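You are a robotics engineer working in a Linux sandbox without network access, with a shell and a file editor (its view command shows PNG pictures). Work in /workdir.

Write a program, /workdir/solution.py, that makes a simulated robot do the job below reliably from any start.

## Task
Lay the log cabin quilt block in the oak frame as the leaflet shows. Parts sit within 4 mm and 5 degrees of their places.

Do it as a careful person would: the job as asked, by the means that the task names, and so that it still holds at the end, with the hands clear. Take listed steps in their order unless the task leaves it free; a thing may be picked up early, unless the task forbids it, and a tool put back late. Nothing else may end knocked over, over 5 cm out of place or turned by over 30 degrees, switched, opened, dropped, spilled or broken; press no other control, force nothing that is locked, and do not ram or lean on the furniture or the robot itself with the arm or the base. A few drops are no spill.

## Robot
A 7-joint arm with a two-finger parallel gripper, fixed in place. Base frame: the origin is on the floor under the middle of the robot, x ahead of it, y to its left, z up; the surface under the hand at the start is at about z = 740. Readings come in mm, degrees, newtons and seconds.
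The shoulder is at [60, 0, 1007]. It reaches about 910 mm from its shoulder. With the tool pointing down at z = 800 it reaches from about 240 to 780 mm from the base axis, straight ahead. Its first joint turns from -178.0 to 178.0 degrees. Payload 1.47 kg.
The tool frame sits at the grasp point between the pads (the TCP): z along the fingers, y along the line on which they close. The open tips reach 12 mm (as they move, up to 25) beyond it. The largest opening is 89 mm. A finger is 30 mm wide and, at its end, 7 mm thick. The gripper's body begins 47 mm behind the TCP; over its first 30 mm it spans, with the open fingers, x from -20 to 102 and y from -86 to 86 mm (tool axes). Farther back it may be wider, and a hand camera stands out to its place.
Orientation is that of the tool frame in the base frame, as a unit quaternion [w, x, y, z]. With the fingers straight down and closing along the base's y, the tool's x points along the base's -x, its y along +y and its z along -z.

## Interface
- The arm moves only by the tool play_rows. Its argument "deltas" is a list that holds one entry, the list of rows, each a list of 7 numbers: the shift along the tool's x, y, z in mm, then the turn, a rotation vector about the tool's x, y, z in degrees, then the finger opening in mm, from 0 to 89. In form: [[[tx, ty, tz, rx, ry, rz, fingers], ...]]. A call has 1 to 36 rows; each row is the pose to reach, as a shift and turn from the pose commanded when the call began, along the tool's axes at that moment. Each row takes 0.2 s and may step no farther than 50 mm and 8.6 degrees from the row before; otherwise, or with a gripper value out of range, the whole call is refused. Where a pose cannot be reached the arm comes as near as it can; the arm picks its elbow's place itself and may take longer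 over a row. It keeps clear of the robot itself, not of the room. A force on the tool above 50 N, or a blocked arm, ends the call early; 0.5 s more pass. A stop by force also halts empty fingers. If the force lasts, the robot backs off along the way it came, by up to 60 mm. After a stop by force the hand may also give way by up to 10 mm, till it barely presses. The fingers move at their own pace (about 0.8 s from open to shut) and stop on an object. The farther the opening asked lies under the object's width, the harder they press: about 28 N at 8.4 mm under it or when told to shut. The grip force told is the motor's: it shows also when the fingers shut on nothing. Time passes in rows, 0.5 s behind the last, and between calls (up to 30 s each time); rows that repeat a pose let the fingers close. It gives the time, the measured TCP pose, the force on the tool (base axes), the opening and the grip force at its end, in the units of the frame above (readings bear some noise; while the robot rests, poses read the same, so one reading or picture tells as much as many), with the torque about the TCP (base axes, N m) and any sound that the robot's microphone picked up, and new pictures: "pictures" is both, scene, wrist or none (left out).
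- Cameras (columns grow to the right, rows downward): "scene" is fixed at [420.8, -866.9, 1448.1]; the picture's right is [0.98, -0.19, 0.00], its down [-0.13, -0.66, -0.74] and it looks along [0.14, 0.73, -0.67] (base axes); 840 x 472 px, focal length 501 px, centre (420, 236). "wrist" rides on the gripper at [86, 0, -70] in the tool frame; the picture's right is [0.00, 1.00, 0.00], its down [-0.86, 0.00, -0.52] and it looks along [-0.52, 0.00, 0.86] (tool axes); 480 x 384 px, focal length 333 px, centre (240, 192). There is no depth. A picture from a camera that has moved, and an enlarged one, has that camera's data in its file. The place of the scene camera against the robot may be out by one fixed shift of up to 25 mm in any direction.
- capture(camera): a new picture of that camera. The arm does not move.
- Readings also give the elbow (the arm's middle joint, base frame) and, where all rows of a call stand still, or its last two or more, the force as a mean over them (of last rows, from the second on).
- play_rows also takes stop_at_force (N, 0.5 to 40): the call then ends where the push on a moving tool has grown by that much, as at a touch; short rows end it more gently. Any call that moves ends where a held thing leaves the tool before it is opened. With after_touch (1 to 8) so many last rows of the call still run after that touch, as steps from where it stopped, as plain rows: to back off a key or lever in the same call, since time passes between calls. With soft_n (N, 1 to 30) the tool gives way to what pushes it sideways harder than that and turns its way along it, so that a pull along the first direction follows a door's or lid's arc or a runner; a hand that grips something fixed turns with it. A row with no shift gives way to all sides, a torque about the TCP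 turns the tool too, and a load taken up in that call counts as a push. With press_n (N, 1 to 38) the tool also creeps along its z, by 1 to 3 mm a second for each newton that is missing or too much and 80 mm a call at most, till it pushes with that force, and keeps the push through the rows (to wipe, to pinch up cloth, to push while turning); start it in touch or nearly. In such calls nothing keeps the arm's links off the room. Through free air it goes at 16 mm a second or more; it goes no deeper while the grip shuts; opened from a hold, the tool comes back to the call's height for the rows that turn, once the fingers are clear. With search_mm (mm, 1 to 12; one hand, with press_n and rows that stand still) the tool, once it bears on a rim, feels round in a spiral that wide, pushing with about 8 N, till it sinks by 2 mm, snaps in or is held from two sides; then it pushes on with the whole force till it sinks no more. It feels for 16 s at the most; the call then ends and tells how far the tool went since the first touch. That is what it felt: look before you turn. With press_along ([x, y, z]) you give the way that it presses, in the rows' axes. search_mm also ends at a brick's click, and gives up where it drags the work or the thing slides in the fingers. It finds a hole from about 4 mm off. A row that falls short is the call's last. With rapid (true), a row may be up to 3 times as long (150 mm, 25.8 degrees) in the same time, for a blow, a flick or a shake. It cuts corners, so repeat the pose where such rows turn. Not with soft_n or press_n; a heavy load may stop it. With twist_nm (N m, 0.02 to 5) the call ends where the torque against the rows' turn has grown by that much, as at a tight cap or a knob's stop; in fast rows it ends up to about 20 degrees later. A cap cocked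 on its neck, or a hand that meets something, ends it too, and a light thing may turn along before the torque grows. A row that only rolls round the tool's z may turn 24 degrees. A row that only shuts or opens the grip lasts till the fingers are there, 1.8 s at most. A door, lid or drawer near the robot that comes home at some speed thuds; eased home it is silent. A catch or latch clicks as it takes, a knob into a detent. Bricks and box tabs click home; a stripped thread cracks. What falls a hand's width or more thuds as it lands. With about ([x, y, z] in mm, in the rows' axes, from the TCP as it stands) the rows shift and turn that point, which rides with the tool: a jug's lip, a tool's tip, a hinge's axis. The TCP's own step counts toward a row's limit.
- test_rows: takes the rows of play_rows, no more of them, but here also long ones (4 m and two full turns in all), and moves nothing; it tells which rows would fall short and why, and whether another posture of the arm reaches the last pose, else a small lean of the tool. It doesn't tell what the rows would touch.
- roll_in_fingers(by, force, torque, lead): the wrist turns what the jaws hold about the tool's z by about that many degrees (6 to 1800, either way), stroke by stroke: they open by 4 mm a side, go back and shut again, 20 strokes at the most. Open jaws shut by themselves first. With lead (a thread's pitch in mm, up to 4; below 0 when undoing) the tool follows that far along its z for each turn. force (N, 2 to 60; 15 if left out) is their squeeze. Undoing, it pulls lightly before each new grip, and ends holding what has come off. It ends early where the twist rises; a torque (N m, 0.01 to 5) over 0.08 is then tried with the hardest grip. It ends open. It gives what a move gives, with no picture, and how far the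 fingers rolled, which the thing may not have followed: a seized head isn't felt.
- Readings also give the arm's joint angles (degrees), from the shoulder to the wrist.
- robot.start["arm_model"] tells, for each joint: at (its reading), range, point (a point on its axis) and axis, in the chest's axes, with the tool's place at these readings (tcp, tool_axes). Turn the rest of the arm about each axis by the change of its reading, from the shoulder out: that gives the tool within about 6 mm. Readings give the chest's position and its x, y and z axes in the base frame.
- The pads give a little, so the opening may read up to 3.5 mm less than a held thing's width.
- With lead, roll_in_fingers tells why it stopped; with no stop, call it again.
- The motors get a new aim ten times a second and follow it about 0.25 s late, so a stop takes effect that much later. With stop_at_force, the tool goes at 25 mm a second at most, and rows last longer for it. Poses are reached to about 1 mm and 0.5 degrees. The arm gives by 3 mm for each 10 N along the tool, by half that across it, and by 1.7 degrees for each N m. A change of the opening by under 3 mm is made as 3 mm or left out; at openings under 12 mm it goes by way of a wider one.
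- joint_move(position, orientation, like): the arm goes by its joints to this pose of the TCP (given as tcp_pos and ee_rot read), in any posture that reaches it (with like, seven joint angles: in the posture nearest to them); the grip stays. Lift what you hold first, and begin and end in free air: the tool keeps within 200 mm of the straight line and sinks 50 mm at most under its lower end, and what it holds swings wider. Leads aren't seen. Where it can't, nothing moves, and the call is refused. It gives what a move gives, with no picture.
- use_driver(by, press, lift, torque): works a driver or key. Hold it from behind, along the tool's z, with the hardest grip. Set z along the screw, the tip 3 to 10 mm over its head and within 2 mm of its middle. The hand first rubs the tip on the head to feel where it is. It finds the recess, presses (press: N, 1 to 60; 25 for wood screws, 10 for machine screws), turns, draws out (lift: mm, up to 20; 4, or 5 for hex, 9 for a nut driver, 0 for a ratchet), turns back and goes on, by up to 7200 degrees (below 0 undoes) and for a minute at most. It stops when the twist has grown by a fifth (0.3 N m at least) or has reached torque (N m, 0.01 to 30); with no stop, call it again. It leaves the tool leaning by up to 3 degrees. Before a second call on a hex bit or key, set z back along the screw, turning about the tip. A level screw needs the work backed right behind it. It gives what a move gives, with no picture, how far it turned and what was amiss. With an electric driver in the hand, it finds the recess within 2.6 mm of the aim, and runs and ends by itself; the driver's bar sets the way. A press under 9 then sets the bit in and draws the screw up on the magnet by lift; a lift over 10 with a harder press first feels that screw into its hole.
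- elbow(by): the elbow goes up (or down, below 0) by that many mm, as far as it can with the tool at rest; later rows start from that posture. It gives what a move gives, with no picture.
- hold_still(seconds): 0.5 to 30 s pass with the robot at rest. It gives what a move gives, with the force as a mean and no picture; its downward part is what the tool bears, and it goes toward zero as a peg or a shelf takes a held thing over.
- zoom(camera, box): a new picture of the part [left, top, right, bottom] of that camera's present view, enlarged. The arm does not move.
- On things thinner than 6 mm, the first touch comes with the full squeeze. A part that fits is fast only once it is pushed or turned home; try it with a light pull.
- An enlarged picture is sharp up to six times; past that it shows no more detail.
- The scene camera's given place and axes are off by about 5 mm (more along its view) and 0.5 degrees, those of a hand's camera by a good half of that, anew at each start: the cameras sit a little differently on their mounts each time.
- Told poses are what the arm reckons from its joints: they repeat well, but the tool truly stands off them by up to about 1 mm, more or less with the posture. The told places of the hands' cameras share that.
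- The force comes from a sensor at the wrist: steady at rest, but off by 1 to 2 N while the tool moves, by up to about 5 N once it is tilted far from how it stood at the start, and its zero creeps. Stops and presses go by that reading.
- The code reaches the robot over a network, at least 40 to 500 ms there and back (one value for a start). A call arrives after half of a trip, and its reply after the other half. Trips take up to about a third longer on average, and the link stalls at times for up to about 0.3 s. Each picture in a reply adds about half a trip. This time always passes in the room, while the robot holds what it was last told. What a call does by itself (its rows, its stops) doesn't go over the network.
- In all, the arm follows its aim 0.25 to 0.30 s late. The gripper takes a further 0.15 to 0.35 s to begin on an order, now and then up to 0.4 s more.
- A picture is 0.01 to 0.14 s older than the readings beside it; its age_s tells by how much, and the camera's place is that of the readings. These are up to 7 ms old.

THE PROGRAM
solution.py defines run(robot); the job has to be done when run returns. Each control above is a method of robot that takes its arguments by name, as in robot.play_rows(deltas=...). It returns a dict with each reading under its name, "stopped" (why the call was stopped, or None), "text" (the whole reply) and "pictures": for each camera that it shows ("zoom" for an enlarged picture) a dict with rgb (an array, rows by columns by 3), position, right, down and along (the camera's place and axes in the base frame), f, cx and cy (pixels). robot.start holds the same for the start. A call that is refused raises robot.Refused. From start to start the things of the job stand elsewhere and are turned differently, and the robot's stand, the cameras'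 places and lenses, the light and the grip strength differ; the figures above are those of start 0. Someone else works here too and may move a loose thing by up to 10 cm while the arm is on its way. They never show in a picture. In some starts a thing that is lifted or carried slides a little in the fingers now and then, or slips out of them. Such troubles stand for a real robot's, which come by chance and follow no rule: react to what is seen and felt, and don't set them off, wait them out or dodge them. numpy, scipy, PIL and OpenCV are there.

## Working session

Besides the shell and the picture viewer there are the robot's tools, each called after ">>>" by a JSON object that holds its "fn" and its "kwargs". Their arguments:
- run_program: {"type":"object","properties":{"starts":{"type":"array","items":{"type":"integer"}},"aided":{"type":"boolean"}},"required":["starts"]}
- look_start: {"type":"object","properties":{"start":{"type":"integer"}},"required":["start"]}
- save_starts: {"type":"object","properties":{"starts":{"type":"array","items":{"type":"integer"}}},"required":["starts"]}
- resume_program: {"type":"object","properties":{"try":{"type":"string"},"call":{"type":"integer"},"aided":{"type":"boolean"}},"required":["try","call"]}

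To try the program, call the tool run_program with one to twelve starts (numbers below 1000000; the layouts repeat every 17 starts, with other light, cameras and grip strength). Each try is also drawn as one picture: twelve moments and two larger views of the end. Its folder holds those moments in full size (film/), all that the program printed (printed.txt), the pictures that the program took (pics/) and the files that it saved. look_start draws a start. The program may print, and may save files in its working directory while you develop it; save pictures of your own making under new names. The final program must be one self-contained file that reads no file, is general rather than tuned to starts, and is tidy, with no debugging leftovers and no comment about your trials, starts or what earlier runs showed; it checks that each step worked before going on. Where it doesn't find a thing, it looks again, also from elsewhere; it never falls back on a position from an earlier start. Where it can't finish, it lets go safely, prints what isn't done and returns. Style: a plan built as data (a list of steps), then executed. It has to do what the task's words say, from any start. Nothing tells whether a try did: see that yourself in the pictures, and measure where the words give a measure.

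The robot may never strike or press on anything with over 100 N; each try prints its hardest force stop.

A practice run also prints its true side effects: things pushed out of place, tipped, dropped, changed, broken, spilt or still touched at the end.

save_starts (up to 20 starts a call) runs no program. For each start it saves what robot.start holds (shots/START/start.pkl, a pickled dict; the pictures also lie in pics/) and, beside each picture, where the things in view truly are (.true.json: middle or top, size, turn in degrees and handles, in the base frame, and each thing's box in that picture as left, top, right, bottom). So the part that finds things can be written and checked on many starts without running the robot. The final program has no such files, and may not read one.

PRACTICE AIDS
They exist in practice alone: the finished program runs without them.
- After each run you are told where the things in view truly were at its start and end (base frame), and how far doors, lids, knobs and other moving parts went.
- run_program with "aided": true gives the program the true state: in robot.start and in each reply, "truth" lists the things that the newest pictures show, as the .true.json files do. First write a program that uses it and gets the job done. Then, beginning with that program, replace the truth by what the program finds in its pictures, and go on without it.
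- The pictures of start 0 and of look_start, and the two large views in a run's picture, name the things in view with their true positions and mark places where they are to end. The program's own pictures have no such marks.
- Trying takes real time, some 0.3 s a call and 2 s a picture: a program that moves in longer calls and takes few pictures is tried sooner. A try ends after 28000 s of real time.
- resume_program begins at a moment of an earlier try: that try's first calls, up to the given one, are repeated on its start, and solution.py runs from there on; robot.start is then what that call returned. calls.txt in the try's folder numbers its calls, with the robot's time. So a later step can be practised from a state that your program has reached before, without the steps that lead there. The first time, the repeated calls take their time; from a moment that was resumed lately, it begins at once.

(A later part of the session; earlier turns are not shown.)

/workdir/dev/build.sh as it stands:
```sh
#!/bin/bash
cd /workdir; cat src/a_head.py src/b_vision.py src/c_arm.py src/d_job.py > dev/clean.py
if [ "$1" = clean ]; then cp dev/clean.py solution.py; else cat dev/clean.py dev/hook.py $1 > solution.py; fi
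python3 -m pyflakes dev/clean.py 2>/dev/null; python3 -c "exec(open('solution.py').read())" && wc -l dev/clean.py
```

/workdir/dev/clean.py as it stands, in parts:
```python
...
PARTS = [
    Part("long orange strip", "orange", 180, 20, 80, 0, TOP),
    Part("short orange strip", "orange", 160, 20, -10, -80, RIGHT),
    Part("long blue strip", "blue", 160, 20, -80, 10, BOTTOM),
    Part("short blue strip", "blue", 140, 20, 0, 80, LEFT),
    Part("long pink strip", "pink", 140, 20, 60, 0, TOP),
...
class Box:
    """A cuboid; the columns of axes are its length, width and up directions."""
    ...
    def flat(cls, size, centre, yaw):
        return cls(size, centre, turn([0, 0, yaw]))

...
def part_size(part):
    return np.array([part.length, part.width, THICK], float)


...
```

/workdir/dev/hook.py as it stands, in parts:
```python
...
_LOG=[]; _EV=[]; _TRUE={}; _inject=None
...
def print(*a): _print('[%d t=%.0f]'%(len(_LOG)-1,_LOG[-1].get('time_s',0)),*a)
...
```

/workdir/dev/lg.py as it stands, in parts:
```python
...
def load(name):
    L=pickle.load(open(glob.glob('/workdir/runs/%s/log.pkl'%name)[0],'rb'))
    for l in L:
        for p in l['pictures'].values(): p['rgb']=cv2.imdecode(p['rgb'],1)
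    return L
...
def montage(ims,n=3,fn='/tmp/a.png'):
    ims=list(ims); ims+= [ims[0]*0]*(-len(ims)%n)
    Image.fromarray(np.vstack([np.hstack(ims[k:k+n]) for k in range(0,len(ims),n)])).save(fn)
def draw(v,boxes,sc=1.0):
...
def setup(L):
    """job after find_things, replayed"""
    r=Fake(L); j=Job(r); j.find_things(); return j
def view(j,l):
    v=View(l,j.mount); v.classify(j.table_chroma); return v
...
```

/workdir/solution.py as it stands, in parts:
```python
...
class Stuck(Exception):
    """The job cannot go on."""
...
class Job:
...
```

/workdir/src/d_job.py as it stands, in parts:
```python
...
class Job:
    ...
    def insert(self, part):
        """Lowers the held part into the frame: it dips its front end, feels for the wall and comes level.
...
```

View /workdir/runs/023_start3009/film.png

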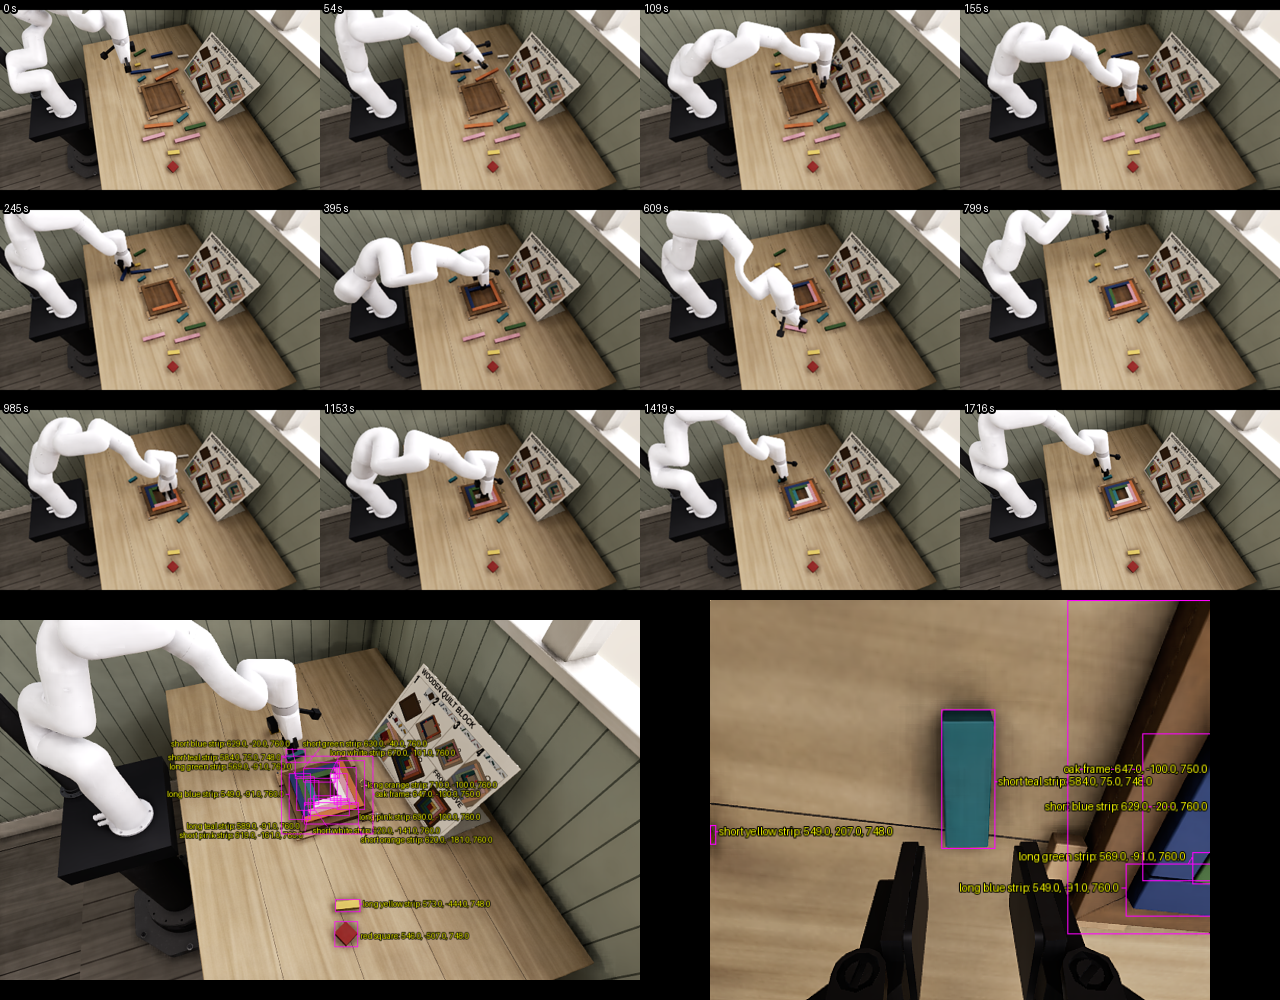

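```bash
cd /workdir && cp solution.py dev/final_023.py && cat > dev/x_stop.py <<'EOF'

# stop after a few parts
_lay=Job.lay
def _lay2(s,part):
    if len(s.laid)>=4: raise Stuck('dev stop')
    _lay(s,part)
Job.lay=_lay2
_fb=fit_box
def fit_box(views,box,colour,freedom,**k):
    r=_fb(views,box,colour,freedom,**k)
    if _sys._getframe(1).f_code.co_name=='pick': print('pick fit',freedom,round(r[1],2),'width',_LOG[-1]['grip_width'],'force',_LOG[-1]['finger_force'])
    return r
EOF
dev/build.sh dev/x_stop.py; cat dev/lg.py; cat src/b_vision.py
```

```text
1410 dev/clean.py
import pickle,sys,glob
exec(open('/workdir/dev/clean.py').read())
from PIL import Image
def load(name):
    L=pickle.load(open(glob.glob('/workdir/runs/%s/log.pkl'%name)[0],'rb'))
    for l in L:
        for p in l['pictures'].values(): p['rgb']=cv2.imdecode(p['rgb'],1)
    return L
def show(L,a,b,part=None):
    for i in range(a,min(b,len(L))):
        l=L[i]; p,R=tool_pose(l); n,kw=l['call']; st=l.get('stopped') or ''
        t=[t for t in l.get('truth') or [] if part and t['name'].startswith(part)] if l['pictures'] else []
        print(i,'/'.join(l['stack'][-2:])[-22:],len(kw['deltas'][0]) if 'deltas' in kw else n,'P'*bool(l['pictures']),*p,*tool_angles(R).round(1),'F',*l['contact_force'],'w',l['grip_width'],'TOUCH' if 'as much' in st else st[:70],*([*t[0]['centre'],t[0]['yaw'],t[0]['tilt']] if t else []))
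def montage(ims,n=3,fn='/tmp/a.png'):
    ims=list(ims); ims+= [ims[0]*0]*(-len(ims)%n)
    Image.fromarray(np.vstack([np.hstack(ims[k:k+n]) for k in range(0,len(ims),n)])).save(fn)
def draw(v,boxes,sc=1.0):
    im=cv2.resize(v.image.astype('u1'),None,fx=sc,fy=sc,interpolation=cv2.INTER_CUBIC)
    im=(255*(im/255)**0.7).astype('u1')
    for b,col in boxes:
        P=(v.project(b.corners())+.5)*sc-.5
        for i in range(8):
            for j in (1,2,4):
                if i&j==0: cv2.line(im,tuple((P[i]*16).astype(int).tolist()),tuple((P[i|j]*16).astype(int).tolist()),col,1,cv2.LINE_AA,4)
    return im
class Done(BaseException): pass
class Fake:
    class Refused(Exception): pass
    def __init__(s,L,upto=None): s.L=L; s.i=0; s.start=L[0]; s.upto=upto or len(L)-1
    def __getattr__(s,n):
        def f(**kw):
            s.i+=1
            if s.i>s.upto: raise Done()
            return s.L[s.i]
        return f
def setup(L):
    """job after find_things, replayed"""
    r=Fake(L); j=Job(r); j.find_things(); return j
def view(j,l):
    v=View(l,j.mount); v.classify(j.table_chroma); return v
if __name__=='__main__':
    show(load(sys.argv[1]),int(sys.argv[2]),int(sys.argv[3]),sys.argv[4] if len(sys.argv)>4 else None)
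# ---------------------------------------------------------------- seeing

SCALE_ERROR = 0.018     # things may look larger or smaller by this share, as the camera's place is inexact


class View:
    """A wrist picture with its camera, the fingers masked out."""

    def __init__(self, reply, mount):
        picture = reply["pictures"]["wrist"]
        self.told_position = np.array(picture["position"], float)
        self.told_axes = np.array([picture[k] for k in ("right", "down", "along")], float).T
        self.focal = picture["f"]
        self.middle = np.array([picture["cx"], picture["cy"]]) - 0.5
        self.remount(mount)
        rgb = np.asarray(picture["rgb"], np.float32)
        self.image = cv2.GaussianBlur(rgb, (0, 0), 0.8)
        soft = cv2.GaussianBlur(rgb, (0, 0), 1.2)
        level = np.log(soft + 12) - 0.25 * np.log(1 - soft / 288) + 0.17 * soft / 255
        self.chroma = level[..., [0, 2]] - level[..., [1]]
        self.grey = soft.mean(2)
        self.clear = self.without_fingers(reply)
        self.labels = None

    def remount(self, mount):
        """Applies the camera's mounting error: a shift and a turn in its own axes."""
        self.position = self.told_position + self.told_axes @ mount[:3]
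        self.axes = self.told_axes @ turn(mount[3:])

    def project(self, points):
        local = (points - self.position) @ self.axes
        return self.middle + self.focal * local[..., :2] / np.maximum(local[..., 2:], 1.0)

    def rays(self, pixels):
        flat = (np.asarray(pixels, float) - self.middle) / self.focal
        return np.concatenate([flat, np.ones_like(flat[..., :1])], -1) @ self.axes.T

    def on_plane(self, pixels, z):
        rays = self.rays(pixels)
        return self.position + rays * (z - self.position[2]) / np.minimum(rays[..., 2:], -0.05)

    def outline(self, points):
        mask = np.zeros(self.grey.shape, np.uint8)
        hull = cv2.convexHull(np.round(self.project(points)).astype(np.int32))
        return cv2.fillConvexPoly(mask, hull, 1).view(bool)

    def without_fingers(self, reply):
        tcp, axes = tool_pose(reply)
        half, tip = reply["grip_width"] / 2, tip_reach(reply["grip_width"])
        clear = np.ones(self.grey.shape, bool)
        for side in (-1, 1):
            finger = grid((-17, 17), side * (half + np.array([-2, 15])), (tip - 45, tip + 2))
            knuckle = grid((-19, 19), side * (half + np.array([-2, 30])), (-65, tip - 38))
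            for points in (finger, knuckle):
                clear &= ~self.outline(tcp + points @ axes.T)
        clear[:3], clear[-3:], clear[:, :3], clear[:, -3:] = False, False, False, False
        return clear

    def shows(self, points, others=()):
        """Which of the points are in the picture, and hidden neither by a finger nor by the other boxes."""
        pixels = np.round(self.project(points)).astype(int)
        height, width = self.clear.shape
        shown = self.clear[pixels[:, 1].clip(0, height - 1), pixels[:, 0].clip(0, width - 1)]
        for box in others:
            shown &= ~box.hides(points, self.position)
        return shown

    def classify(self, table_chroma):
        centres = np.array(list(COLOURS.values()), np.float32) + table_chroma
        self.labels = ((self.chroma[:, :, None] - centres) ** 2).sum(-1).argmin(-1)

    def mask(self, colour):
        mask = self.labels == list(COLOURS).index(colour)
        if colour == "white":
            around = cv2.GaussianBlur(cv2.resize(self.grey, (60, 48), interpolation=cv2.INTER_AREA), (0, 0), 5)
            mask &= self.grey > np.maximum(45, 0.8 * cv2.resize(around, self.grey.shape[::-1]))
        return mask

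    def profiles(self, pixels, normals, reach):
        """Colour gradient across an edge, at offsets along its normals."""
        offsets = np.arange(-reach, reach + 0.01, 0.25)
        places = pixels[:, None] + offsets[:, None] * normals[:, None]
        tangents = normals[:, None, ::-1] * [1, -1]
        step = sum(sample(self.image, places + along * tangents + 0.75 * normals[:, None])
                   - sample(self.image, places + along * tangents - 0.75 * normals[:, None])
                   for along in (-1.5, 0, 1.5))
        return offsets, places, np.linalg.norm(step, axis=-1) / 4.5


def tool_pose(reply):
    w, x, y, z = reply["ee_rot"]
    return np.array(reply["tcp_pos"], float), Rotation.from_quat([x, y, z, w]).as_matrix()


def sample(image, pixels):
    if image.ndim == 3:
        return np.stack([sample(image[..., c], pixels) for c in range(image.shape[2])], -1)
    return map_coordinates(image, [pixels[..., 1], pixels[..., 0]], order=1, output=np.float32)


def strongest(offsets, gradient, weight):
    """Per profile: the offset of the best weighted peak of the gradient, and its weighted height."""
    peaks = np.zeros_like(gradient)
    inner = gradient[:, 1:-1]
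    peaks[:, 1:-1] = inner * ((inner >= gradient[:, :-2]) & (inner > gradient[:, 2:]))
    peaks *= weight
    return offsets[peaks.argmax(1)], peaks.max(1)


def edge_normals(view, points, outward):
    """Picture normals of a straight edge that point the way of the 3-D direction outward."""
    pixels = view.project(points)
    tangent = pixels[-1] - pixels[0]
    normal = np.array([tangent[1], -tangent[0]]) / max(np.linalg.norm(tangent), 1e-6)
    if (view.project(points[0] + outward) - pixels[0]) @ normal < 0:
        normal = -normal
    return pixels, np.tile(normal, (len(points), 1))


# An edge's points are given as shares of its box's size.
Edge = namedtuple("Edge", "view faces points normals targets strength")


def box_edges(view, box, member, reach, others):
    """Finds the visible edges of the box in the view, within reach pixels of where it has them."""
    half = box.size / 2 - UNDERSIZE
    eye = box.local(view.position)
    scale = view.focal / np.linalg.norm(eye)
    top = int(np.abs(box.axes[2]).argmax())
    top_face = (top, np.sign(box.axes[2, top]))
    edges = []
    for along, signs in itertools.product(range(3), itertools.product((-1, 1), repeat=2)):
        faces = list(zip([k for k in range(3) if k != along], signs))
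        # The width in the picture of each of the two faces at this edge; below 0 it is hidden.
        widths = [(s * eye[k] - half[k]) / np.linalg.norm(eye) * box.size[3 - along - k] * scale
                  for k, s in faces]
        if max(widths) < 4 or (along == top and max(widths) < 12):
            continue
        crease = min(widths) > 4
        count = int(np.clip(box.size[along] / 4, 7, 24))
        local = np.zeros((count, 3))
        local[:, along] = np.linspace(3 - half[along], half[along] - 3, count)
        outward = np.zeros(3)
        for k, s in faces:
            local[:, k] = s * (half[k] - ROUND)
            outward[k] = s * math.sqrt(0.5)
        across = np.cross(np.eye(3)[along], local[0] - eye)
        across /= np.linalg.norm(across)
        k, s = faces[int(np.argmin(widths))]
        across *= np.sign(across[k] * s)
        local += ROUND * (outward if crease else across)
        pixels, normals = edge_normals(view, box.point(local), box.axes @ across)
        keep = view.shows(box.point(local), others)
        if keep.sum() < 3:
            continue
        local, pixels, normals = local[keep], pixels[keep], normals[keep]
        offsets, places, gradient = view.profiles(pixels, normals, reach)
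        inside = sample(member, places - 3 * normals[:, None])
        outside = sample(member, places + 3 * normals[:, None])
        weight = np.maximum(inside, outside) if crease else inside * (1 - 0.7 * outside)
        # Just inside the right edge lies the colour of the wider face; past a gap or a crease it doesn't.
        face = sample(view.image, view.project(box.point(local - np.eye(3)[k] * s * 8)))[:, None]
        unlike = np.linalg.norm(sample(view.image, places - 2 * normals[:, None]) - face, axis=-1)
        weight *= 0.15 + 0.85 * np.exp(-(unlike / (0.3 * np.linalg.norm(face, axis=-1) + 10)) ** 2)
        spread = min(reach, min(widths) / 2) if crease else reach
        shift, strength = strongest(offsets, gradient, weight * np.exp(-(offsets / spread) ** 2))
        strength *= 1.0 if top_face in faces else 0.5
        edges.append(Edge(view, faces, local / box.size, normals, (pixels * normals).sum(1) + shift, strength))
    return edges


def edge_errors(box, edge):
    return (edge.view.project(box.point(edge.points * box.size)) * edge.normals).sum(1) - edge.targets


def fit_box(views, box, colour, freedom, reaches=(6, 4, 3), others=()):
    """Fits the box to its edges in the views.

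    freedom: how far it is expected to be off, along and about its own axes.
    others: boxes that may hide some of it.
    Gives the box and a score from 0 to 1 for how well the views bear it out.
    """
    members = [cv2.GaussianBlur(v.mask(colour).astype(np.float32), (0, 0), 1.0) for v in views]
    others = [other.grown(-0.5) for other in others if other.distance(box.centre) < box.size[0] / 2 + 25]
    start, change = box, np.zeros(7)

    def changed(x):
        moved = start.moved(x[:6] * freedom)
        return Box(start.size * (1 + SCALE_ERROR * math.tanh(0.4 * x[6])), moved.centre, moved.axes)

    def errors(x):
        candidate = changed(x)
        return np.concatenate([edge_errors(candidate, e) for e in edges])

    for reach in reaches:
        edges = [e for v, m in zip(views, members) for e in box_edges(v, box, m, reach, others)]
        if not edges:
            return start, 0.0
        trust = np.concatenate([np.clip(e.strength / 6, 0, 1) for e in edges])
        for _ in range(4):
            now = errors(change)
            jacobian = np.stack([(errors(change + 0.01 * d) - now) / 0.01 for d in np.eye(7)], 1)
            weighted = jacobian.T * trust / (1 + (4 * now / reach) ** 2)
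            change = change - np.linalg.solve(weighted @ jacobian + np.eye(7), weighted @ now + change)
        box = changed(change)
    scores = [agreement(v, box, m, [e for e in edges if e.view is v]) for v, m in zip(views, members)]
    return Box(start.size, box.centre, box.axes), float(np.mean(scores))


def best_fit(views, guesses, colour, freedom, others=()):
    return max((fit_box(views, guess, colour, freedom, others=others) for guess in guesses), key=lambda fit: fit[1])


def agreement(view, box, member, edges):
    """From 0 to 1: the top face has the part's colour, and edges lie where the box has them."""
    top = int(np.abs(box.axes[2]).argmax())
    spots = grid(*[[np.sign(box.axes[2, k])] if k == top else np.linspace(-1, 1, 9) for k in range(3)])
    scale = view.focal / np.linalg.norm(box.centre - view.position)
    spots = box.point(spots * (box.size / 2 - (1 + 3 / scale) * (np.arange(3) != top)))
    pixels = view.project(spots[view.shows(spots)])
    if len(pixels) < 12 or not edges:
        return 0.0
    found = {}
    for edge in edges:
        share = np.mean((np.abs(edge_errors(box, edge)) < 1.2 + 0.4 * scale) & (edge.strength > 1))
        for face in edge.faces:
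            if face[0] != top:
                found[face] = max(share, found.get(face, 0))
    shares = list(found.values()) or [0]
    return float(sample(member, pixels).mean() * (min(shares) + np.mean(shares)) / 2)


def carve(views, colour, spot, radius, others, twins):
    """The points near the spot, outside the other boxes, that have the colour in all the views.

    twins: those of the other boxes that have the same colour.
    """
    steps = np.arange(-radius, radius, 3.0)
    points = spot + grid(steps, steps, np.arange(-THICK + 1, 50, 3.0))
    seen = np.zeros(len(points))
    for view in views:
        shown = view.shows(points)
        coloured = sample(view.mask(colour).astype(np.float32), view.project(points)) > 0.5
        for box in twins:
            shown &= ~box.grown(1.5).hides(view.position + 2 * (points - view.position), view.position)
        keep = coloured | ~view.shows(points)
        points, seen = points[keep], (seen + (shown & coloured))[keep]
    points = points[seen >= 2]
    for box in others:
        points = points[box.distance(points) > 1]
    return points


def tumbled_part(views, part, spot, others, twins, likely):
    """The part, lying in any way near the spot, fitted to views from several sides, and its score.

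    likely: boxes to try along with those that the views suggest.
    """
    points = carve(views, part.colour, spot, part.length / 2 + 45, others, twins)
    if len(points) < 60:
        return None, 0.0
    centre = points.mean(0)
    along = np.linalg.svd((points - centre) * [1, 1, 0.6], full_matrices=False)[2][0]
    level = Box.flat(part_size(part), centre, heading(along))
    pitched = level.moved([0, 0, 0, 0, -math.degrees(math.asin(along[2])), 0])
    yaws = (0, -22, 22, 45) if part.length <= 40 else (0,)
    shifts = (0,) if part.length <= 40 else (0, -8, 8, -16, 16)
    rounds = ([*likely, *(pitched.moved([0, 0, 0, roll, 0, 0]) for roll in range(0, 180, 30))],
              [box.shifted(-3 * UP).moved([shift, 0, 0, 0, 0, yaw]).moved([0, 0, 0, roll, 0, 0])
               for box in (level, pitched) for shift in shifts for yaw in yaws for roll in (0, 30, 90, 150)])
    best = (None, 0.0)
    for guesses in rounds:
        fit = best_fit(views, guesses, part.colour, (8, 5, 6, 20, 8, 6), others)
        if fit[1] > best[1]:
            best = (upright(fit[0]), fit[1])
        if best[1] > 0.8:
            break
    return best


Blob = namedtuple("Blob", "view outline whole")


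def find_blobs(view, colour, least_area, hidden=()):
    """Patches of a colour of at least that many mm2, outside the hidden boxes."""
    mask = view.mask(colour) & view.clear
    for box in hidden:
        mask &= ~view.outline(box.corners())
    mask = cv2.morphologyEx(mask.astype(np.uint8), cv2.MORPH_OPEN, np.ones((3, 3), np.uint8))
    rim = cv2.dilate((~view.clear).astype(np.uint8), np.ones((5, 5), np.uint8))
    blobs = []
    for contour in cv2.findContours(mask, cv2.RETR_EXTERNAL, cv2.CHAIN_APPROX_NONE)[0]:
        outline = contour[:, 0]
        ground = view.on_plane(outline, NOMINAL_TABLE + THICK)[:, :2].astype(np.float32)
        if cv2.contourArea(ground) >= least_area:
            blobs.append(Blob(view, outline, not rim[outline[:, 1], outline[:, 0]].any()))
    return blobs


def footprint(blob, top):
    """The flat box round a blob whose top face is at that height."""
    ground = blob.view.on_plane(blob.outline, top)[:, :2].astype(np.float32)
    centre, (length, width), yaw = cv2.minAreaRect(ground)
    if width > length:
        length, width, yaw = width, length, yaw + 90
    return Box.flat([length, width, THICK], [*centre, top - THICK / 2], wrap(yaw, 180))


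def flat_part(blob, part, support):
    """The part fitted to the blob as lying flat at the height support, and its score."""
    rough, size = footprint(blob, support + THICK), part_size(part)
    spare = (rough.size - size)[:2]
    if not blob.whole or spare.min() < -8 or spare.max() > 16:
        return rough, 0.0
    # Side faces show on the camera's side only, so the far borders are the top face's.
    eye = rough.local(blob.view.position)[:2]
    shift = -np.sign(eye) * (np.abs(eye) > size[:2] / 2) * np.maximum(spare, 0) / 2
    guess = Box(size, rough.point([*shift, 0]), rough.axes)
    box, score = fit_box([blob.view], guess, part.colour, (5, 5, 0, 0, 0, 8), (5, 3, 2))
    return box, score


def table_outline(views, table):
    """The outline of as much of the table top as the views show."""
    points = []
    for view in views:
        wood = cv2.erode(view.mask("table").astype(np.uint8), np.ones((15, 15), np.uint8))
        rows, columns = np.nonzero(wood[::4, ::4] & view.clear[::4, ::4])
        points.append(view.on_plane(4 * np.stack([columns, rows], 1), table)[:, :2])
    return cv2.convexHull(np.concatenate(points).astype(np.float32))


def find_leaflet(views, frame_middle, table):
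    """A block that stands for the leaflet and what lies behind it, or None if it isn't seen."""
    blobs = [b for view in views for b in find_blobs(view, "white", 5000)]
    grounds = [b.view.on_plane(b.outline, table)[:, :2].astype(np.float32) for b in blobs]
    grounds = [g for g in grounds if np.linalg.norm(g - frame_middle[:2], axis=1).min() < 450]
    if not grounds:
        return None
    hull = cv2.convexHull(max(grounds, key=cv2.contourArea))
    hull = np.pad(cv2.approxPolyDP(hull, 4, True)[:, 0], ((0, 0), (0, 1)))
    sides = list(zip(hull, np.roll(hull, 1, 0)))
    # Its foot is the border that looks widest from the frame.
    a, b = max(sides, key=lambda s: abs(wrap(heading(s[0] - frame_middle) - heading(s[1] - frame_middle)))
               / np.linalg.norm(((s[0] + s[1]) / 2 - frame_middle)[:2]))
    foot = at_height((a + b) / 2, table)
    yaw = heading(b - a) + 90
    if unit(yaw) @ (foot - frame_middle) < 0:
        yaw += 180
    axes = turn([0, 0, yaw]) @ turn([0, LEAFLET_LEAN, 0])
    return Box([300, np.linalg.norm(b - a) + 10, 330], foot + axes @ [148, 0, 160], axes)


def find_frame(view):
    """The middle and the turn of the square that stands out most as dark oak."""
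    cell = 3.0
    ground = grid(*[np.arange(-130, 131) * cell] * 2, [0.0]).reshape(261, 261, 3)
    ground += view.on_plane(view.middle, NOMINAL_TABLE + RIM)
    darkness = np.clip(np.log(np.median(view.grey) / (view.grey + 1)), -0.2, 0.5)
    likeness = sample((view.mask("oak") + darkness) * view.clear, view.project(ground))
    spots = grid(*[np.arange(-66, 67) * cell] * 2).reshape(133, 133, 2)
    best = (-np.inf, None, None)
    for yaw in range(-44, 46, 2):
        out = np.abs(spots @ turn([0, 0, yaw])[:2, :2]).max(-1)
        inside, around = out < FRAME_OUTER, (out > FRAME_OUTER) & (out < FRAME_OUTER + 25)
        score = cv2.filter2D(likeness, -1, (inside / inside.sum() - around / around.sum()).astype(np.float32))
        if score.max() > best[0]:
            best = (score.max(), ground[np.unravel_index(score.argmax(), score.shape)], yaw)
    return best


def fit_frame(views, middle, yaw, mount, fit_mount, reaches):
    """Fits the rim's top edges, and the camera's mounting error along with them if asked.

    Gives the middle of the rim's top, its turn, the mounting error and the share of edge points found.
    """
    start = np.array([*middle, yaw, FRAME_OUTER, FRAME_INNER, *mount])
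    freedom = np.array([20, 20, 0, 5, 0.3, 0.3] + [4, 4, 4, 0.5, 0.5, 0.5] if fit_mount
                       else [20, 20, 0, 5, 0.3, 0.3] + [0] * 6, float)

    def lines(x):
        for view in views:
            view.remount(x[6:])
        along = np.linspace(-62, 62, 21)[:, None]
        return [(x[:3] + half * unit(x[3] + side) + along * unit(x[3] + side + 90), unit(x[3] + side))
                for half in x[4:6] for side in (TOP, RIGHT, BOTTOM, LEFT)]

    change = np.zeros(12)
    for reach in reaches:
        found = []
        for view, (k, (points, outward)) in itertools.product(views, enumerate(lines(start + change * freedom))):
            pixels, normals = edge_normals(view, points, outward)
            offsets, _, gradient = view.profiles(pixels, normals, reach)
            shift, strength = strongest(offsets, gradient, np.exp(-(offsets / reach) ** 2))
            keep = view.shows(points) & (strength > 0)
            found.append((view, k, keep, normals[0], pixels @ normals[0] + shift))

        def errors(x):
            model = lines(start + x * freedom)
            return np.concatenate([(view.project(model[k][0]) @ normal - target)[keep]
                                   for view, k, keep, normal, target in found] + [0.3 * x])

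        result = least_squares(errors, change, loss="cauchy", f_scale=max(0.4, reach / 8))
        change = result.x
    x = start + change * freedom
    lines(x)
    return x[:3], x[3], x[6:], float(np.mean(np.abs(result.fun[:-12]) < 1.0))


def ring_side(view, middle, yaw):
    """Which way the frame's top lies: the side with a small round rim standing out from it."""
    spokes = np.array([unit(a) for a in range(0, 360, 15)])
    radii = np.arange(6.0, 19.0)[:, None, None]
    scores = {}
    for side in (TOP, RIGHT, BOTTOM, LEFT):
        centres = [middle + (RING_AT + d) * unit(yaw + side) - h * UP for d in (-3, 0, 3) for h in (6, 14)]
        levels = [np.log(sample(view.image, view.project(c + radii * spokes)) + 12) for c in centres]
        scores[side] = max(np.percentile(np.abs(np.diff(v, axis=0)).sum((0, 2)), 20) for v in levels)
    ranked = sorted(scores, key=scores.get)
    return wrap(yaw + ranked[-1]), scores[ranked[-1]] / scores[ranked[-2]]
```

>>> {"fn": "run_program", "kwargs": {"starts": [3009], "aided": true}}

```text
start 3009: the program ran to its end; ended at 36 s after 11 calls; force stops 0; side effects: none; picture: runs/024_start3009/film.png
truly, at the start (base frame, mm): red square middle [546.0, -507.0, 748.0], turned 26.0 degrees; short yellow strip middle [549.0, 207.0, 748.0], turned 6.0 degrees; long yellow strip middle [573.0, -444.0, 748.0], turned -12.0 degrees; short teal strip middle [545.0, 76.0, 748.0], turned 25.0 degrees; long teal strip middle [692.0, -273.0, 748.0], turned 24.0 degrees; short white strip middle [881.0, 185.0, 748.0], turned -8.0 degrees; long white strip middle [700.0, 137.0, 748.0], turned 0.0 degrees; short green strip middle [596.0, 322.0, 748.0], turned 22.0 degrees; long green strip middle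 [737.0, -345.0, 748.0], turned -3.0 degrees; short pink strip middle [503.0, -332.0, 748.0], turned -1.0 degrees; long pink strip middle [669.0, -394.0, 748.0], turned -2.0 degrees; short blue strip middle [556.0, 141.0, 748.0], turned -8.0 degrees; long blue strip middle [742.0, 249.0, 748.0], turned 0.0 degrees; short orange strip middle [548.0, -277.0, 748.0], turned -12.0 degrees; long orange strip middle [715.0, 61.0, 748.0], turned 15.0 degrees; oak frame middle [648.0, -100.0, 750.0], turned -90.0 degrees
truly, at the end (base frame, mm): red square middle [546.0, -507.0, 748.0], turned 26.0 degrees; long yellow strip middle [573.0, -444.0, 748.0], turned -12.0 degrees; short teal strip middle [545.0, 76.0, 748.0], turned 25.0 degrees; long teal strip middle [692.0, -273.0, 748.0], turned 24.0 degrees; short white strip middle [881.0, 185.0, 748.0], turned -8.0 degrees; short green strip middle [596.0, 322.0, 748.0], turned 22.0 degrees; long green strip middle [737.0, -345.0, 748.0], turned -3.0 degrees; short pink strip middle [503.0, -332.0, 748.0], turned -1.0 degrees; long pink strip middle [669.0, -394.0, 748.0], turned -2.0 degrees; short blue strip middle [556.0, 141.0, 748.0], turned -8.0 degrees; short orange strip middle [548.0, -277.0, 748.0], turned -12.0 degrees; long orange strip middle [715.0, 61.0, 748.0], turned 15.0 degrees; oak frame middle [648.0, -100.0, 750.0], turned -90.0 degrees; leaflet middle [948.0, -139.0, 873.0], turned -86.0 degrees
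Traceback (most recent call last):
  File "solution.py", line 1438, in run
    try: _run(_Proxy(robot))
         ~~~~^^^^^^^^^^^^^^^
  File "solution.py", line 1405, in run
    step(*arguments)
    ~~~~^^^^^^^^^^^^
  File "solution.py", line 998, in find_things
    self.update(views)
    ~~~~~~~~~~~^^^^^^^
  File "solution.py", line 930, in update
    for part, box, score in self.sightings(view, colour):
                            ~~~~~~~~~~~~~~^^^^^^^^^^^^^^
  File "solution.py", line 923, in sightings
    box, score, part = max(((*flat_part(blob, p, self.table), p) for p in wanted), key=lambda fit: fit[1])
                       ~~~^^^^^^^^^^^^^^^^^^^^^^^^^^^^^^^^^^^^^^^^^^^^^^^^^^^^^^^^^^^^^^^^^^^^^^^^^^^^^^^^
  File "solution.py", line 923, in <genexpr>
    box, score, part = max(((*flat_part(blob, p, self.table), p) for p in wanted), key=lambda fit: fit[1])
                              ~~~~~~~~~^^^^^^^^^^^^^^^^^^^^^
  File "solution.py", line 515, in flat_part
    box, score = fit_box([blob.view], guess, part.colour, (5, 5, 0, 0, 0, 8), (5, 3, 2))
                 ~~~~~~~^^^^^^^^^^^^^^^^^^^^^^^^^^^^^^^^^^^^^^^^^^^^^^^^^^^^^^^^^^^^^^^^
TypeError: fit_box() takes 4 positional arguments but 5 were given
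```

```bash
cd /workdir && sed -i 's/def fit_box(views,box,colour,freedom,\*\*k):/def fit_box(views,box,colour,freedom,*a,**k):/; s/r=_fb(views,box,colour,freedom,\*\*k)/r=_fb(views,box,colour,freedom,*a,**k)/' dev/x_stop.py && dev/build.sh dev/x_stop.py
```

```text
1410 dev/clean.py
```

>>> {"fn": "run_program", "kwargs": {"starts": [3009], "aided": true}}

```text
start 3009: the program ran to its end; ended at 418 s after 176 calls; force stops 0; side effects: none; picture: runs/025_start3009/film.png
truly, at the start (base frame, mm): red square middle [546.0, -507.0, 748.0], turned 26.0 degrees; short yellow strip middle [549.0, 207.0, 748.0], turned 6.0 degrees; long yellow strip middle [573.0, -444.0, 748.0], turned -12.0 degrees; short teal strip middle [545.0, 76.0, 748.0], turned 25.0 degrees; long teal strip middle [692.0, -273.0, 748.0], turned 24.0 degrees; short white strip middle [881.0, 185.0, 748.0], turned -8.0 degrees; long white strip middle [700.0, 137.0, 748.0], turned 0.0 degrees; short green strip middle [596.0, 322.0, 748.0], turned 22.0 degrees; long green strip middle [737.0, -345.0, 748.0], turned -3.0 degrees; short pink strip middle [503.0, -332.0, 748.0], turned -1.0 degrees; long pink strip middle [669.0, -394.0, 748.0], turned -2.0 degrees; short blue strip middle [556.0, 141.0, 748.0], turned -8.0 degrees; long blue strip middle [742.0, 249.0, 748.0], turned 0.0 degrees; short orange strip middle [548.0, -277.0, 748.0], turned -12.0 degrees; long orange strip middle [715.0, 61.0, 748.0], turned 15.0 degrees; oak frame middle [648.0, -100.0, 750.0], turned -90.0 degrees
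truly, at the end (base frame, mm): red square middle [546.0, -507.0, 748.0], turned 26.0 degrees; short yellow strip middle [549.0, 207.0, 748.0], turned 6.0 degrees; long yellow strip middle [573.0, -444.0, 748.0], turned -12.0 degrees; short teal strip middle [545.0, 76.0, 748.0], turned 25.0 degrees; long teal strip middle [692.0, -273.0, 748.0], turned 24.0 degrees; short white strip middle [881.0, 185.0, 748.0], turned -8.0 degrees; long white strip middle [700.0, 137.0, 748.0], turned 0.0 degrees; long green strip middle [737.0, -345.0, 748.0], turned -3.0 degrees; short pink strip middle [503.0, -332.0, 748.0], turned -1.0 degrees; long pink strip middle [669.0, -394.0, 748.0], turned -2.0 degrees; short blue strip middle [630.0, -19.0, 760.0], turned 0.0 degrees; long blue strip middle [549.0, -90.0, 760.0], turned -90.0 degrees; short orange strip middle [620.0, -179.0, 760.0], turned 0.0 degrees; long orange strip middle [710.0, -99.0, 760.0], turned -90.0 degrees; oak frame middle [647.0, -99.0, 750.0], turned -90.0 degrees; leaflet middle [948.0, -139.0, 873.0], turned -86.0 degrees
[13 t=42] pick fit (2, 2, 0, 0, 0, 2) 0.0 width 70.0 force 0.0
[13 t=42] long orange strip: it is not where it was; trying again
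[20 t=63] pick fit (2, 2, 0, 0, 0, 2) 0.98 width 70.0 force 0.1
[31 t=88] pick fit (2, 2, 0, 0, 0, 2) 0.98 width 69.6 force 0.0
[34 t=93] pick fit (1.5, 0.7, 0.7, 0.3, 0.5, 0.5) 0.98 width 20.0 force 28.7
[51 t=130] pick fit (2, 2, 0, 0, 0, 2) 0.98 width 69.6 force 0.1
[54 t=136] pick fit (1.5, 0.7, 0.7, 0.3, 0.5, 0.5) 0.15 width 19.6 force 27.9
[55 t=137] short orange strip: the fingers did not close on it as planned; trying again
[62 t=159] pick fit (2, 2, 0, 0, 0, 2) 0.97 width 70.0 force 0.0
[82 t=202] pick fit (2, 2, 0, 0, 0, 2) 0.97 width 69.6 force 0.1
[93 t=224] pick fit (2, 2, 0, 0, 0, 2) 0.98 width 70.0 force 0.2
[96 t=230] pick fit (1.5, 0.7, 0.7, 0.3, 0.5, 0.5) 0.15 width 19.6 force 28.0
[97 t=232] long blue strip: the fingers did not close on it as planned; trying again
[104 t=255] pick fit (1, 1, 0.3, 0.5, 0.3, 1) 0.97 width 70.0 force 0.2
[115 t=275] pick fit (2, 2, 0, 0, 0, 2) 0.98 width 70.0 force 0.1
[118 t=280] pick fit (1.5, 0.7, 0.7, 0.3, 0.5, 0.5) 0.13 width 20.0 force 28.1
[119 t=282] long blue strip: the fingers did not close on it as planned; trying again
[126 t=305] pick fit (2, 2, 0, 0, 0, 2) 0.98 width 70.0 force 0.1
[146 t=350] pick fit (2, 2, 0, 0, 0, 2) 0.98 width 70.0 force 0.0
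[149 t=356] pick fit (1.5, 0.7, 0.7, 0.3, 0.5, 0.5) 0.15 width 19.6 force 28.1
[150 t=357] short blue strip: the fingers did not close on it as planned; trying again
[157 t=379] pick fit (2, 2, 0, 0, 0, 2) 0.97 width 70.0 force 0.2
[175 t=416] Stopped: dev stop. Not done: lay the long pink strip; lay the short pink strip; lay the long green strip; lay the short green strip; lay the long white strip; lay the short white strip; lay the long teal strip; lay the short teal strip; lay the long yellow strip; lay the short yellow strip; lay the red square; check the block
```

```bash
cd /workdir && python3 dev/lg.py 025_start3009 50 56 "short orange"; python3 dev/lg.py 025_start3009 92 98 "long blue"; python3 dev/lg.py 025_start3009 145 151 "short blue"; python3 dev/lg.py 025_start3009 30 35 "long orange"
cat > dev/t9.py <<'EOF'
import sys; sys.path.insert(0,'/workdir/dev')
from lg import *
L=load('025_start3009'); j=setup(L); print(j.mount, j.table, j.middle)
def tb(l,name):
    t=[t for t in l['truth'] if t['name']==name][0]; p=[p for p in PARTS if p.name==name][0]
    return Box.flat(part_size(p),t['centre'],t['yaw']),p
ims=[]
for i,name in ((34,'long orange strip'),(54,'short orange strip'),(96,'long blue strip'),(149,'short blue strip')):
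    v=view(j,L[i]); b,p=tb(L[i],name)
    f,s=fit_box([v],b,p.colour,(1.5, 0.7, 0.7, 0.3, 0.5, 0.5))
    print(i,name,b.centre,b.yaw,'fit',f.centre.round(1),round(f.yaw,1),s, L[i]['pictures']['wrist'].get('age_s'))
    ims.append(draw(v,[(b,(0,255,0))],1.5))
montage(ims,2)
EOF
python3 dev/t9.py
```

```text
50 travel/go 8 P 537.8 -274.4 906.2 -29.8 20.0 0.1 F -0.1 0.2 0.2 w 88.8  548.0 -277.0 748.0 -12.0 0
51 travel/go 5 P 560.1 -280.5 831.5 -10.8 -0.1 -0.0 F -0.3 0.3 -0.1 w 69.6  548.0 -277.0 748.0 -12.0 0
52 pick/go 4  560.2 -282.8 795.4 -11.3 0.1 0.0 F -0.1 0.2 0.1 w 33.6 
53 pick/feel 7  558.7 -281.8 769.1 -10.8 0.1 0.0 F -0.1 0.8 0.4 w 33.6 
54 pick/go 3 P 558.8 -281.9 769.5 -10.9 0.1 0.0 F -0.6 0.8 1.7 w 19.6  548.0 -279.0 748.0 -11.0 0
55 pick/go 1  558.7 -281.9 769.5 -10.9 0.1 0.0 F 0.0 0.4 0.3 w 33.6 
92 travel/go 7 P 446.3 171.1 906.0 24.0 19.7 0.2 F -0.5 -0.1 -0.3 w 88.8  451.0 175.0 748.0 59.0 0
93 travel/go 7 P 459.7 181.9 831.6 59.6 0.2 -0.1 F -0.4 0.3 0.3 w 70.0  451.0 175.0 748.0 59.0 0
94 pick/go 4  458.9 182.6 795.2 59.6 0.1 0.1 F -0.4 0.3 -0.1 w 34.0 
95 pick/feel 7  460.3 182.5 769.8 59.6 0.1 0.1 F -0.1 -0.1 0.1 w 34.0 
96 pick/go 3 P 460.3 182.5 769.8 59.1 0.1 0.1 F -0.3 0.1 0.0 w 19.6  454.0 173.0 748.0 59.0 0
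97 pick/go 1  460.3 182.5 769.8 59.1 0.1 0.1 F -0.4 0.2 -0.2 w 33.6 
145 travel/go 7 P 550.2 134.5 906.4 15.2 19.9 0.2 F -0.3 -0.3 -0.2 w 88.8  556.0 141.0 748.0 -8.0 0
146 travel/go 6 P 558.7 137.4 831.0 -7.8 0.1 -0.1 F -0.4 0.2 0.1 w 70.0  556.0 141.0 748.0 -8.0 0
147 pick/go 4  557.9 137.2 795.4 -7.8 0.2 -0.1 F -0.3 0.3 0.1 w 34.0 
148 pick/feel 7  558.4 138.0 769.1 -8.1 0.1 -0.1 F -0.4 0.0 -0.5 w 34.0 
149 pick/go 3 P 558.4 137.9 769.3 -8.1 0.1 -0.1 F -0.5 0.2 -0.3 w 19.6  556.0 139.0 748.0 -8.0 0
150 pick/go 1  558.4 137.9 769.3 -8.1 0.1 -0.1 F -0.4 0.1 -0.2 w 33.6 
30 travel/go 12 P 439.4 -27.3 906.0 -3.9 19.9 0.3 F -0.1 -0.2 -0.5 w 88.8  449.0 -27.0 748.0 -74.0 0
31 travel/go 12 P 456.1 -51.7 831.9 -73.7 0.1 -0.1 F -0.2 0.4 0.2 w 69.6  449.0 -27.0 748.0 -74.0 0
32 pick/go 4  453.7 -49.4 794.8 -73.7 0.1 -0.1 F -0.2 0.4 0.2 w 33.6 
33 pick/feel 7  454.2 -50.1 770.0 -73.7 0.1 -0.1 F 0.0 0.2 0.2 w 33.6 
34 pick/go 3 P 454.0 -50.0 769.8 -73.7 0.1 -0.1 F -0.1 0.4 0.1 w 20.0  448.0 -27.0 748.0 -74.0 0
[-0.58978492 -0.46835755  1.50329391  0.06838168 -0.38472831 -0.42236146] 740.3000000000001 [ 630.13803242 -101.98503295  752.3       ]
34 long orange strip [448. -27. 748.] -74.0 fit [448.1 -28.1 747.9] -73.9 0.15967747569084167 0.048
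54 short orange strip [ 548. -279.  748.] -10.999999999999998 fit [ 547.9 -279.   748. ] -10.9 0.14988542596499124 0.024
96 long blue strip [454. 173. 748.] 59.00000000000001 fit [453.7 172.5 748. ] 59.1 0.12731645788465226 0.029
149 short blue strip [556. 139. 748.] -8.0 fit [556.4 138.9 747.9] -8.0 0.12946448155811854 0.022
```

View /tmp/a.png

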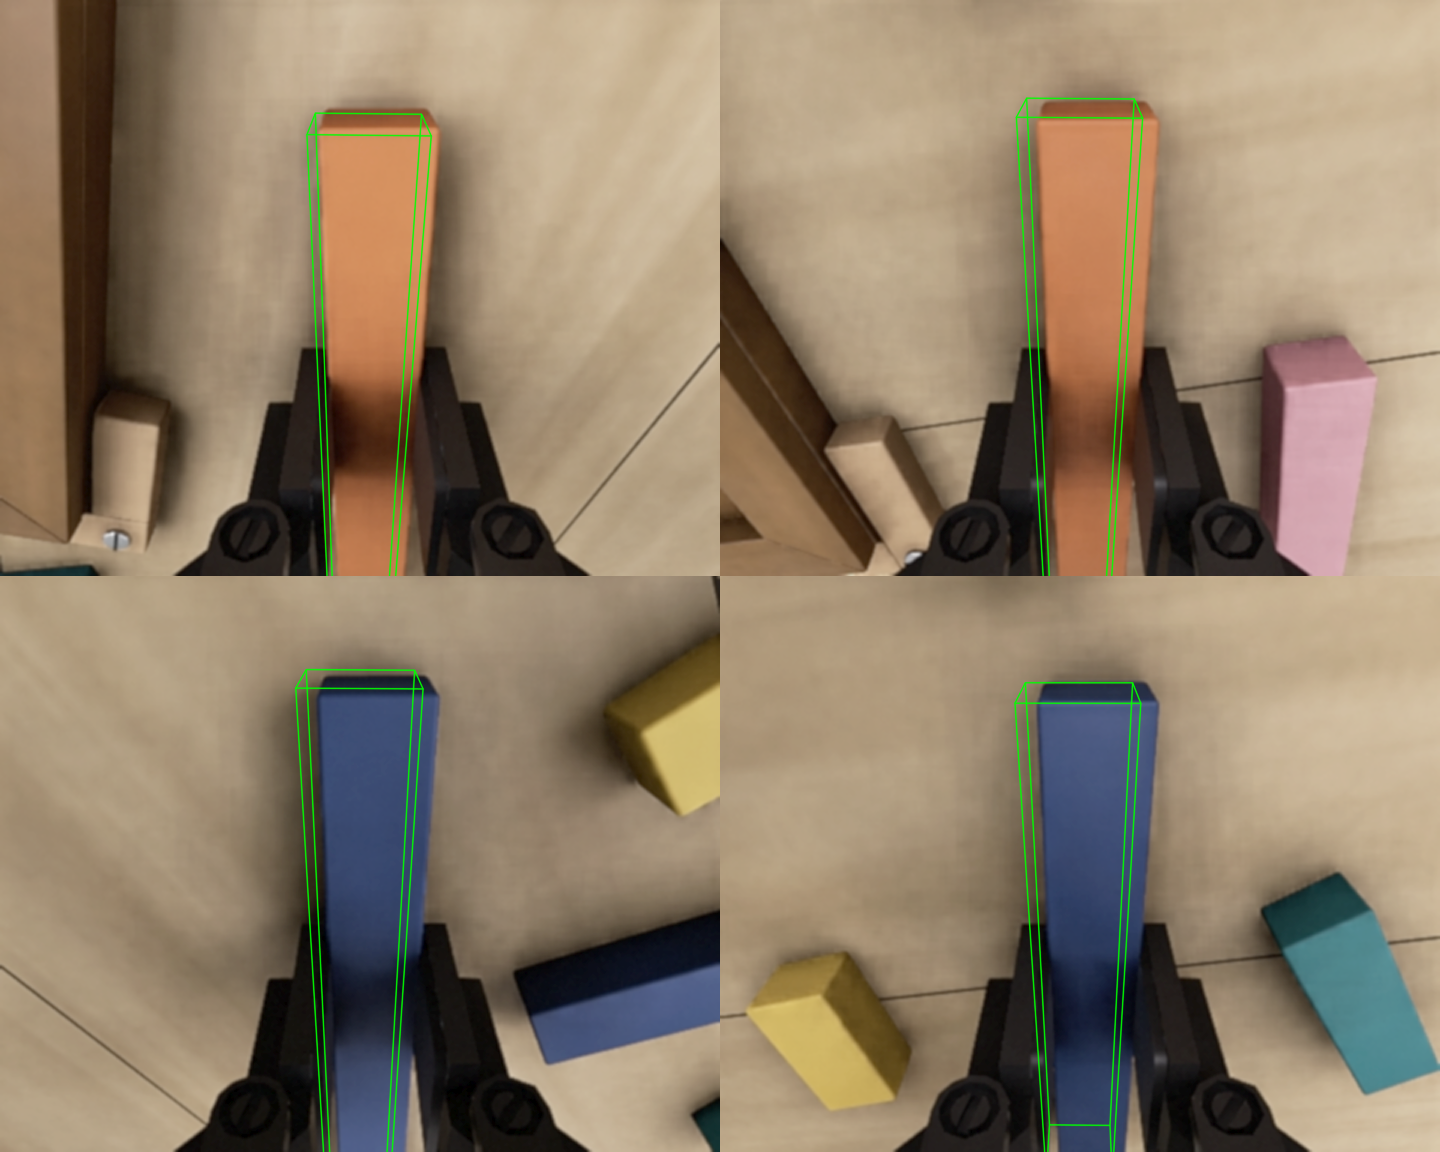

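```bash
cd /workdir && ls runs/023_start3009/pics | tail -12; cat runs/023_start3009/pics/$(ls runs/023_start3009/pics | tail -2 | head -1); echo; tail -130 runs/023_start3009/calls.txt | awk '{printf "%s:%s ", $1,$2} END{print ""}'; grep -v "play_rows$" runs/023_start3009/calls.txt | tail; ls runs/023_start3009/film
```

```text
766_wrist.json
766_wrist.png
767_wrist.json
767_wrist.png
768_wrist.json
768_wrist.png
769_wrist.json
769_wrist.png
770_wrist.json
770_wrist.png
771_wrist.json
771_wrist.png
{"position": [660.9, 74.2, 899.6], "right": [0.1804, -0.9782, -0.1032], "down": [-0.8298, -0.2077, 0.5179], "along": [-0.528, -0.0078, -0.8492], "f": 333.2, "cx": 240.0, "cy": 192.0, "age_s": 0.042}
587:1407.6 588:1409.4 589:1411.4 590:1413.1 591:1414.8 592:1416.9 593:1418.6 594:1420.3 595:1422.0 596:1423.5 597:1425.0 598:1429.1 599:1432.9 600:1436.7 601:1444.1 602:1445.8 603:1447.9 604:1449.7 605:1451.2 606:1452.2 607:1454.3 608:1456.9 609:1458.2 610:1460.1 611:1461.9 612:1463.4 613:1466.8 614:1468.8 615:1470.5 616:1472.2 617:1474.3 618:1476.2 619:1477.8 620:1479.6 621:1481.5 622:1483.0 623:1486.4 624:1488.5 625:1490.0 626:1494.0 627:1497.8 628:1501.7 629:1509.7 630:1511.3 631:1513.4 632:1515.2 633:1516.7 634:1517.7 635:1519.8 636:1521.8 637:1523.1 638:1525.0 639:1526.8 640:1528.3 641:1531.6 642:1533.7 643:1535.4 644:1537.0 645:1539.2 646:1540.9 647:1542.5 648:1544.3 649:1546.0 650:1547.5 651:1550.9 652:1552.4 653:1554.0 654:1558.1 655:1561.9 656:1565.8 657:1573.6 658:1575.2 659:1577.4 660:1578.9 661:1580.5 662:1581.4 663:1583.6 664:1586.0 665:1587.3 666:1589.2 667:1591.1 668:1593.2 669:1596.5 670:1598.2 671:1599.9 672:1601.6 673:1603.7 674:1605.7 675:1607.1 676:1609.0 677:1611.0 678:1612.5 679:1616.5 680:1620.3 681:1624.2 682:1632.2 683:1633.9 684:1636.0 685:1637.4 686:1638.9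 687:1640.7 688:1642.2 689:1645.0 690:1646.5 691:1648.0 692:1652.1 693:1655.9 694:1659.8 695:1667.6 696:1669.2 697:1671.3 698:1673.3 699:1675.2 700:1676.8 701:1678.5 702:1680.0 703:1684.0 704:1687.8 705:1691.7 706:1699.4 707:1701.1 708:1703.2 709:1705.0 710:1706.5 711:1707.5 712:1709.6 713:1712.0 714:1713.4 715:1715.3 716:1716.2 
185 448.0 s joint_move
195 467.5 s joint_move
222 530.1 s joint_move
324 773.9 s joint_move
613 1466.8 s joint_move
623 1486.4 s joint_move
641 1531.6 s joint_move
651 1550.9 s joint_move
669 1596.5 s joint_move
689 1645.0 s joint_move
00_0s.png
01_54s.png
02_109s.png
03_155s.png
04_245s.png
05_395s.png
06_609s.png
07_799s.png
08_985s.png
09_1153s.png
10_1419s.png
11_1716s.png
```

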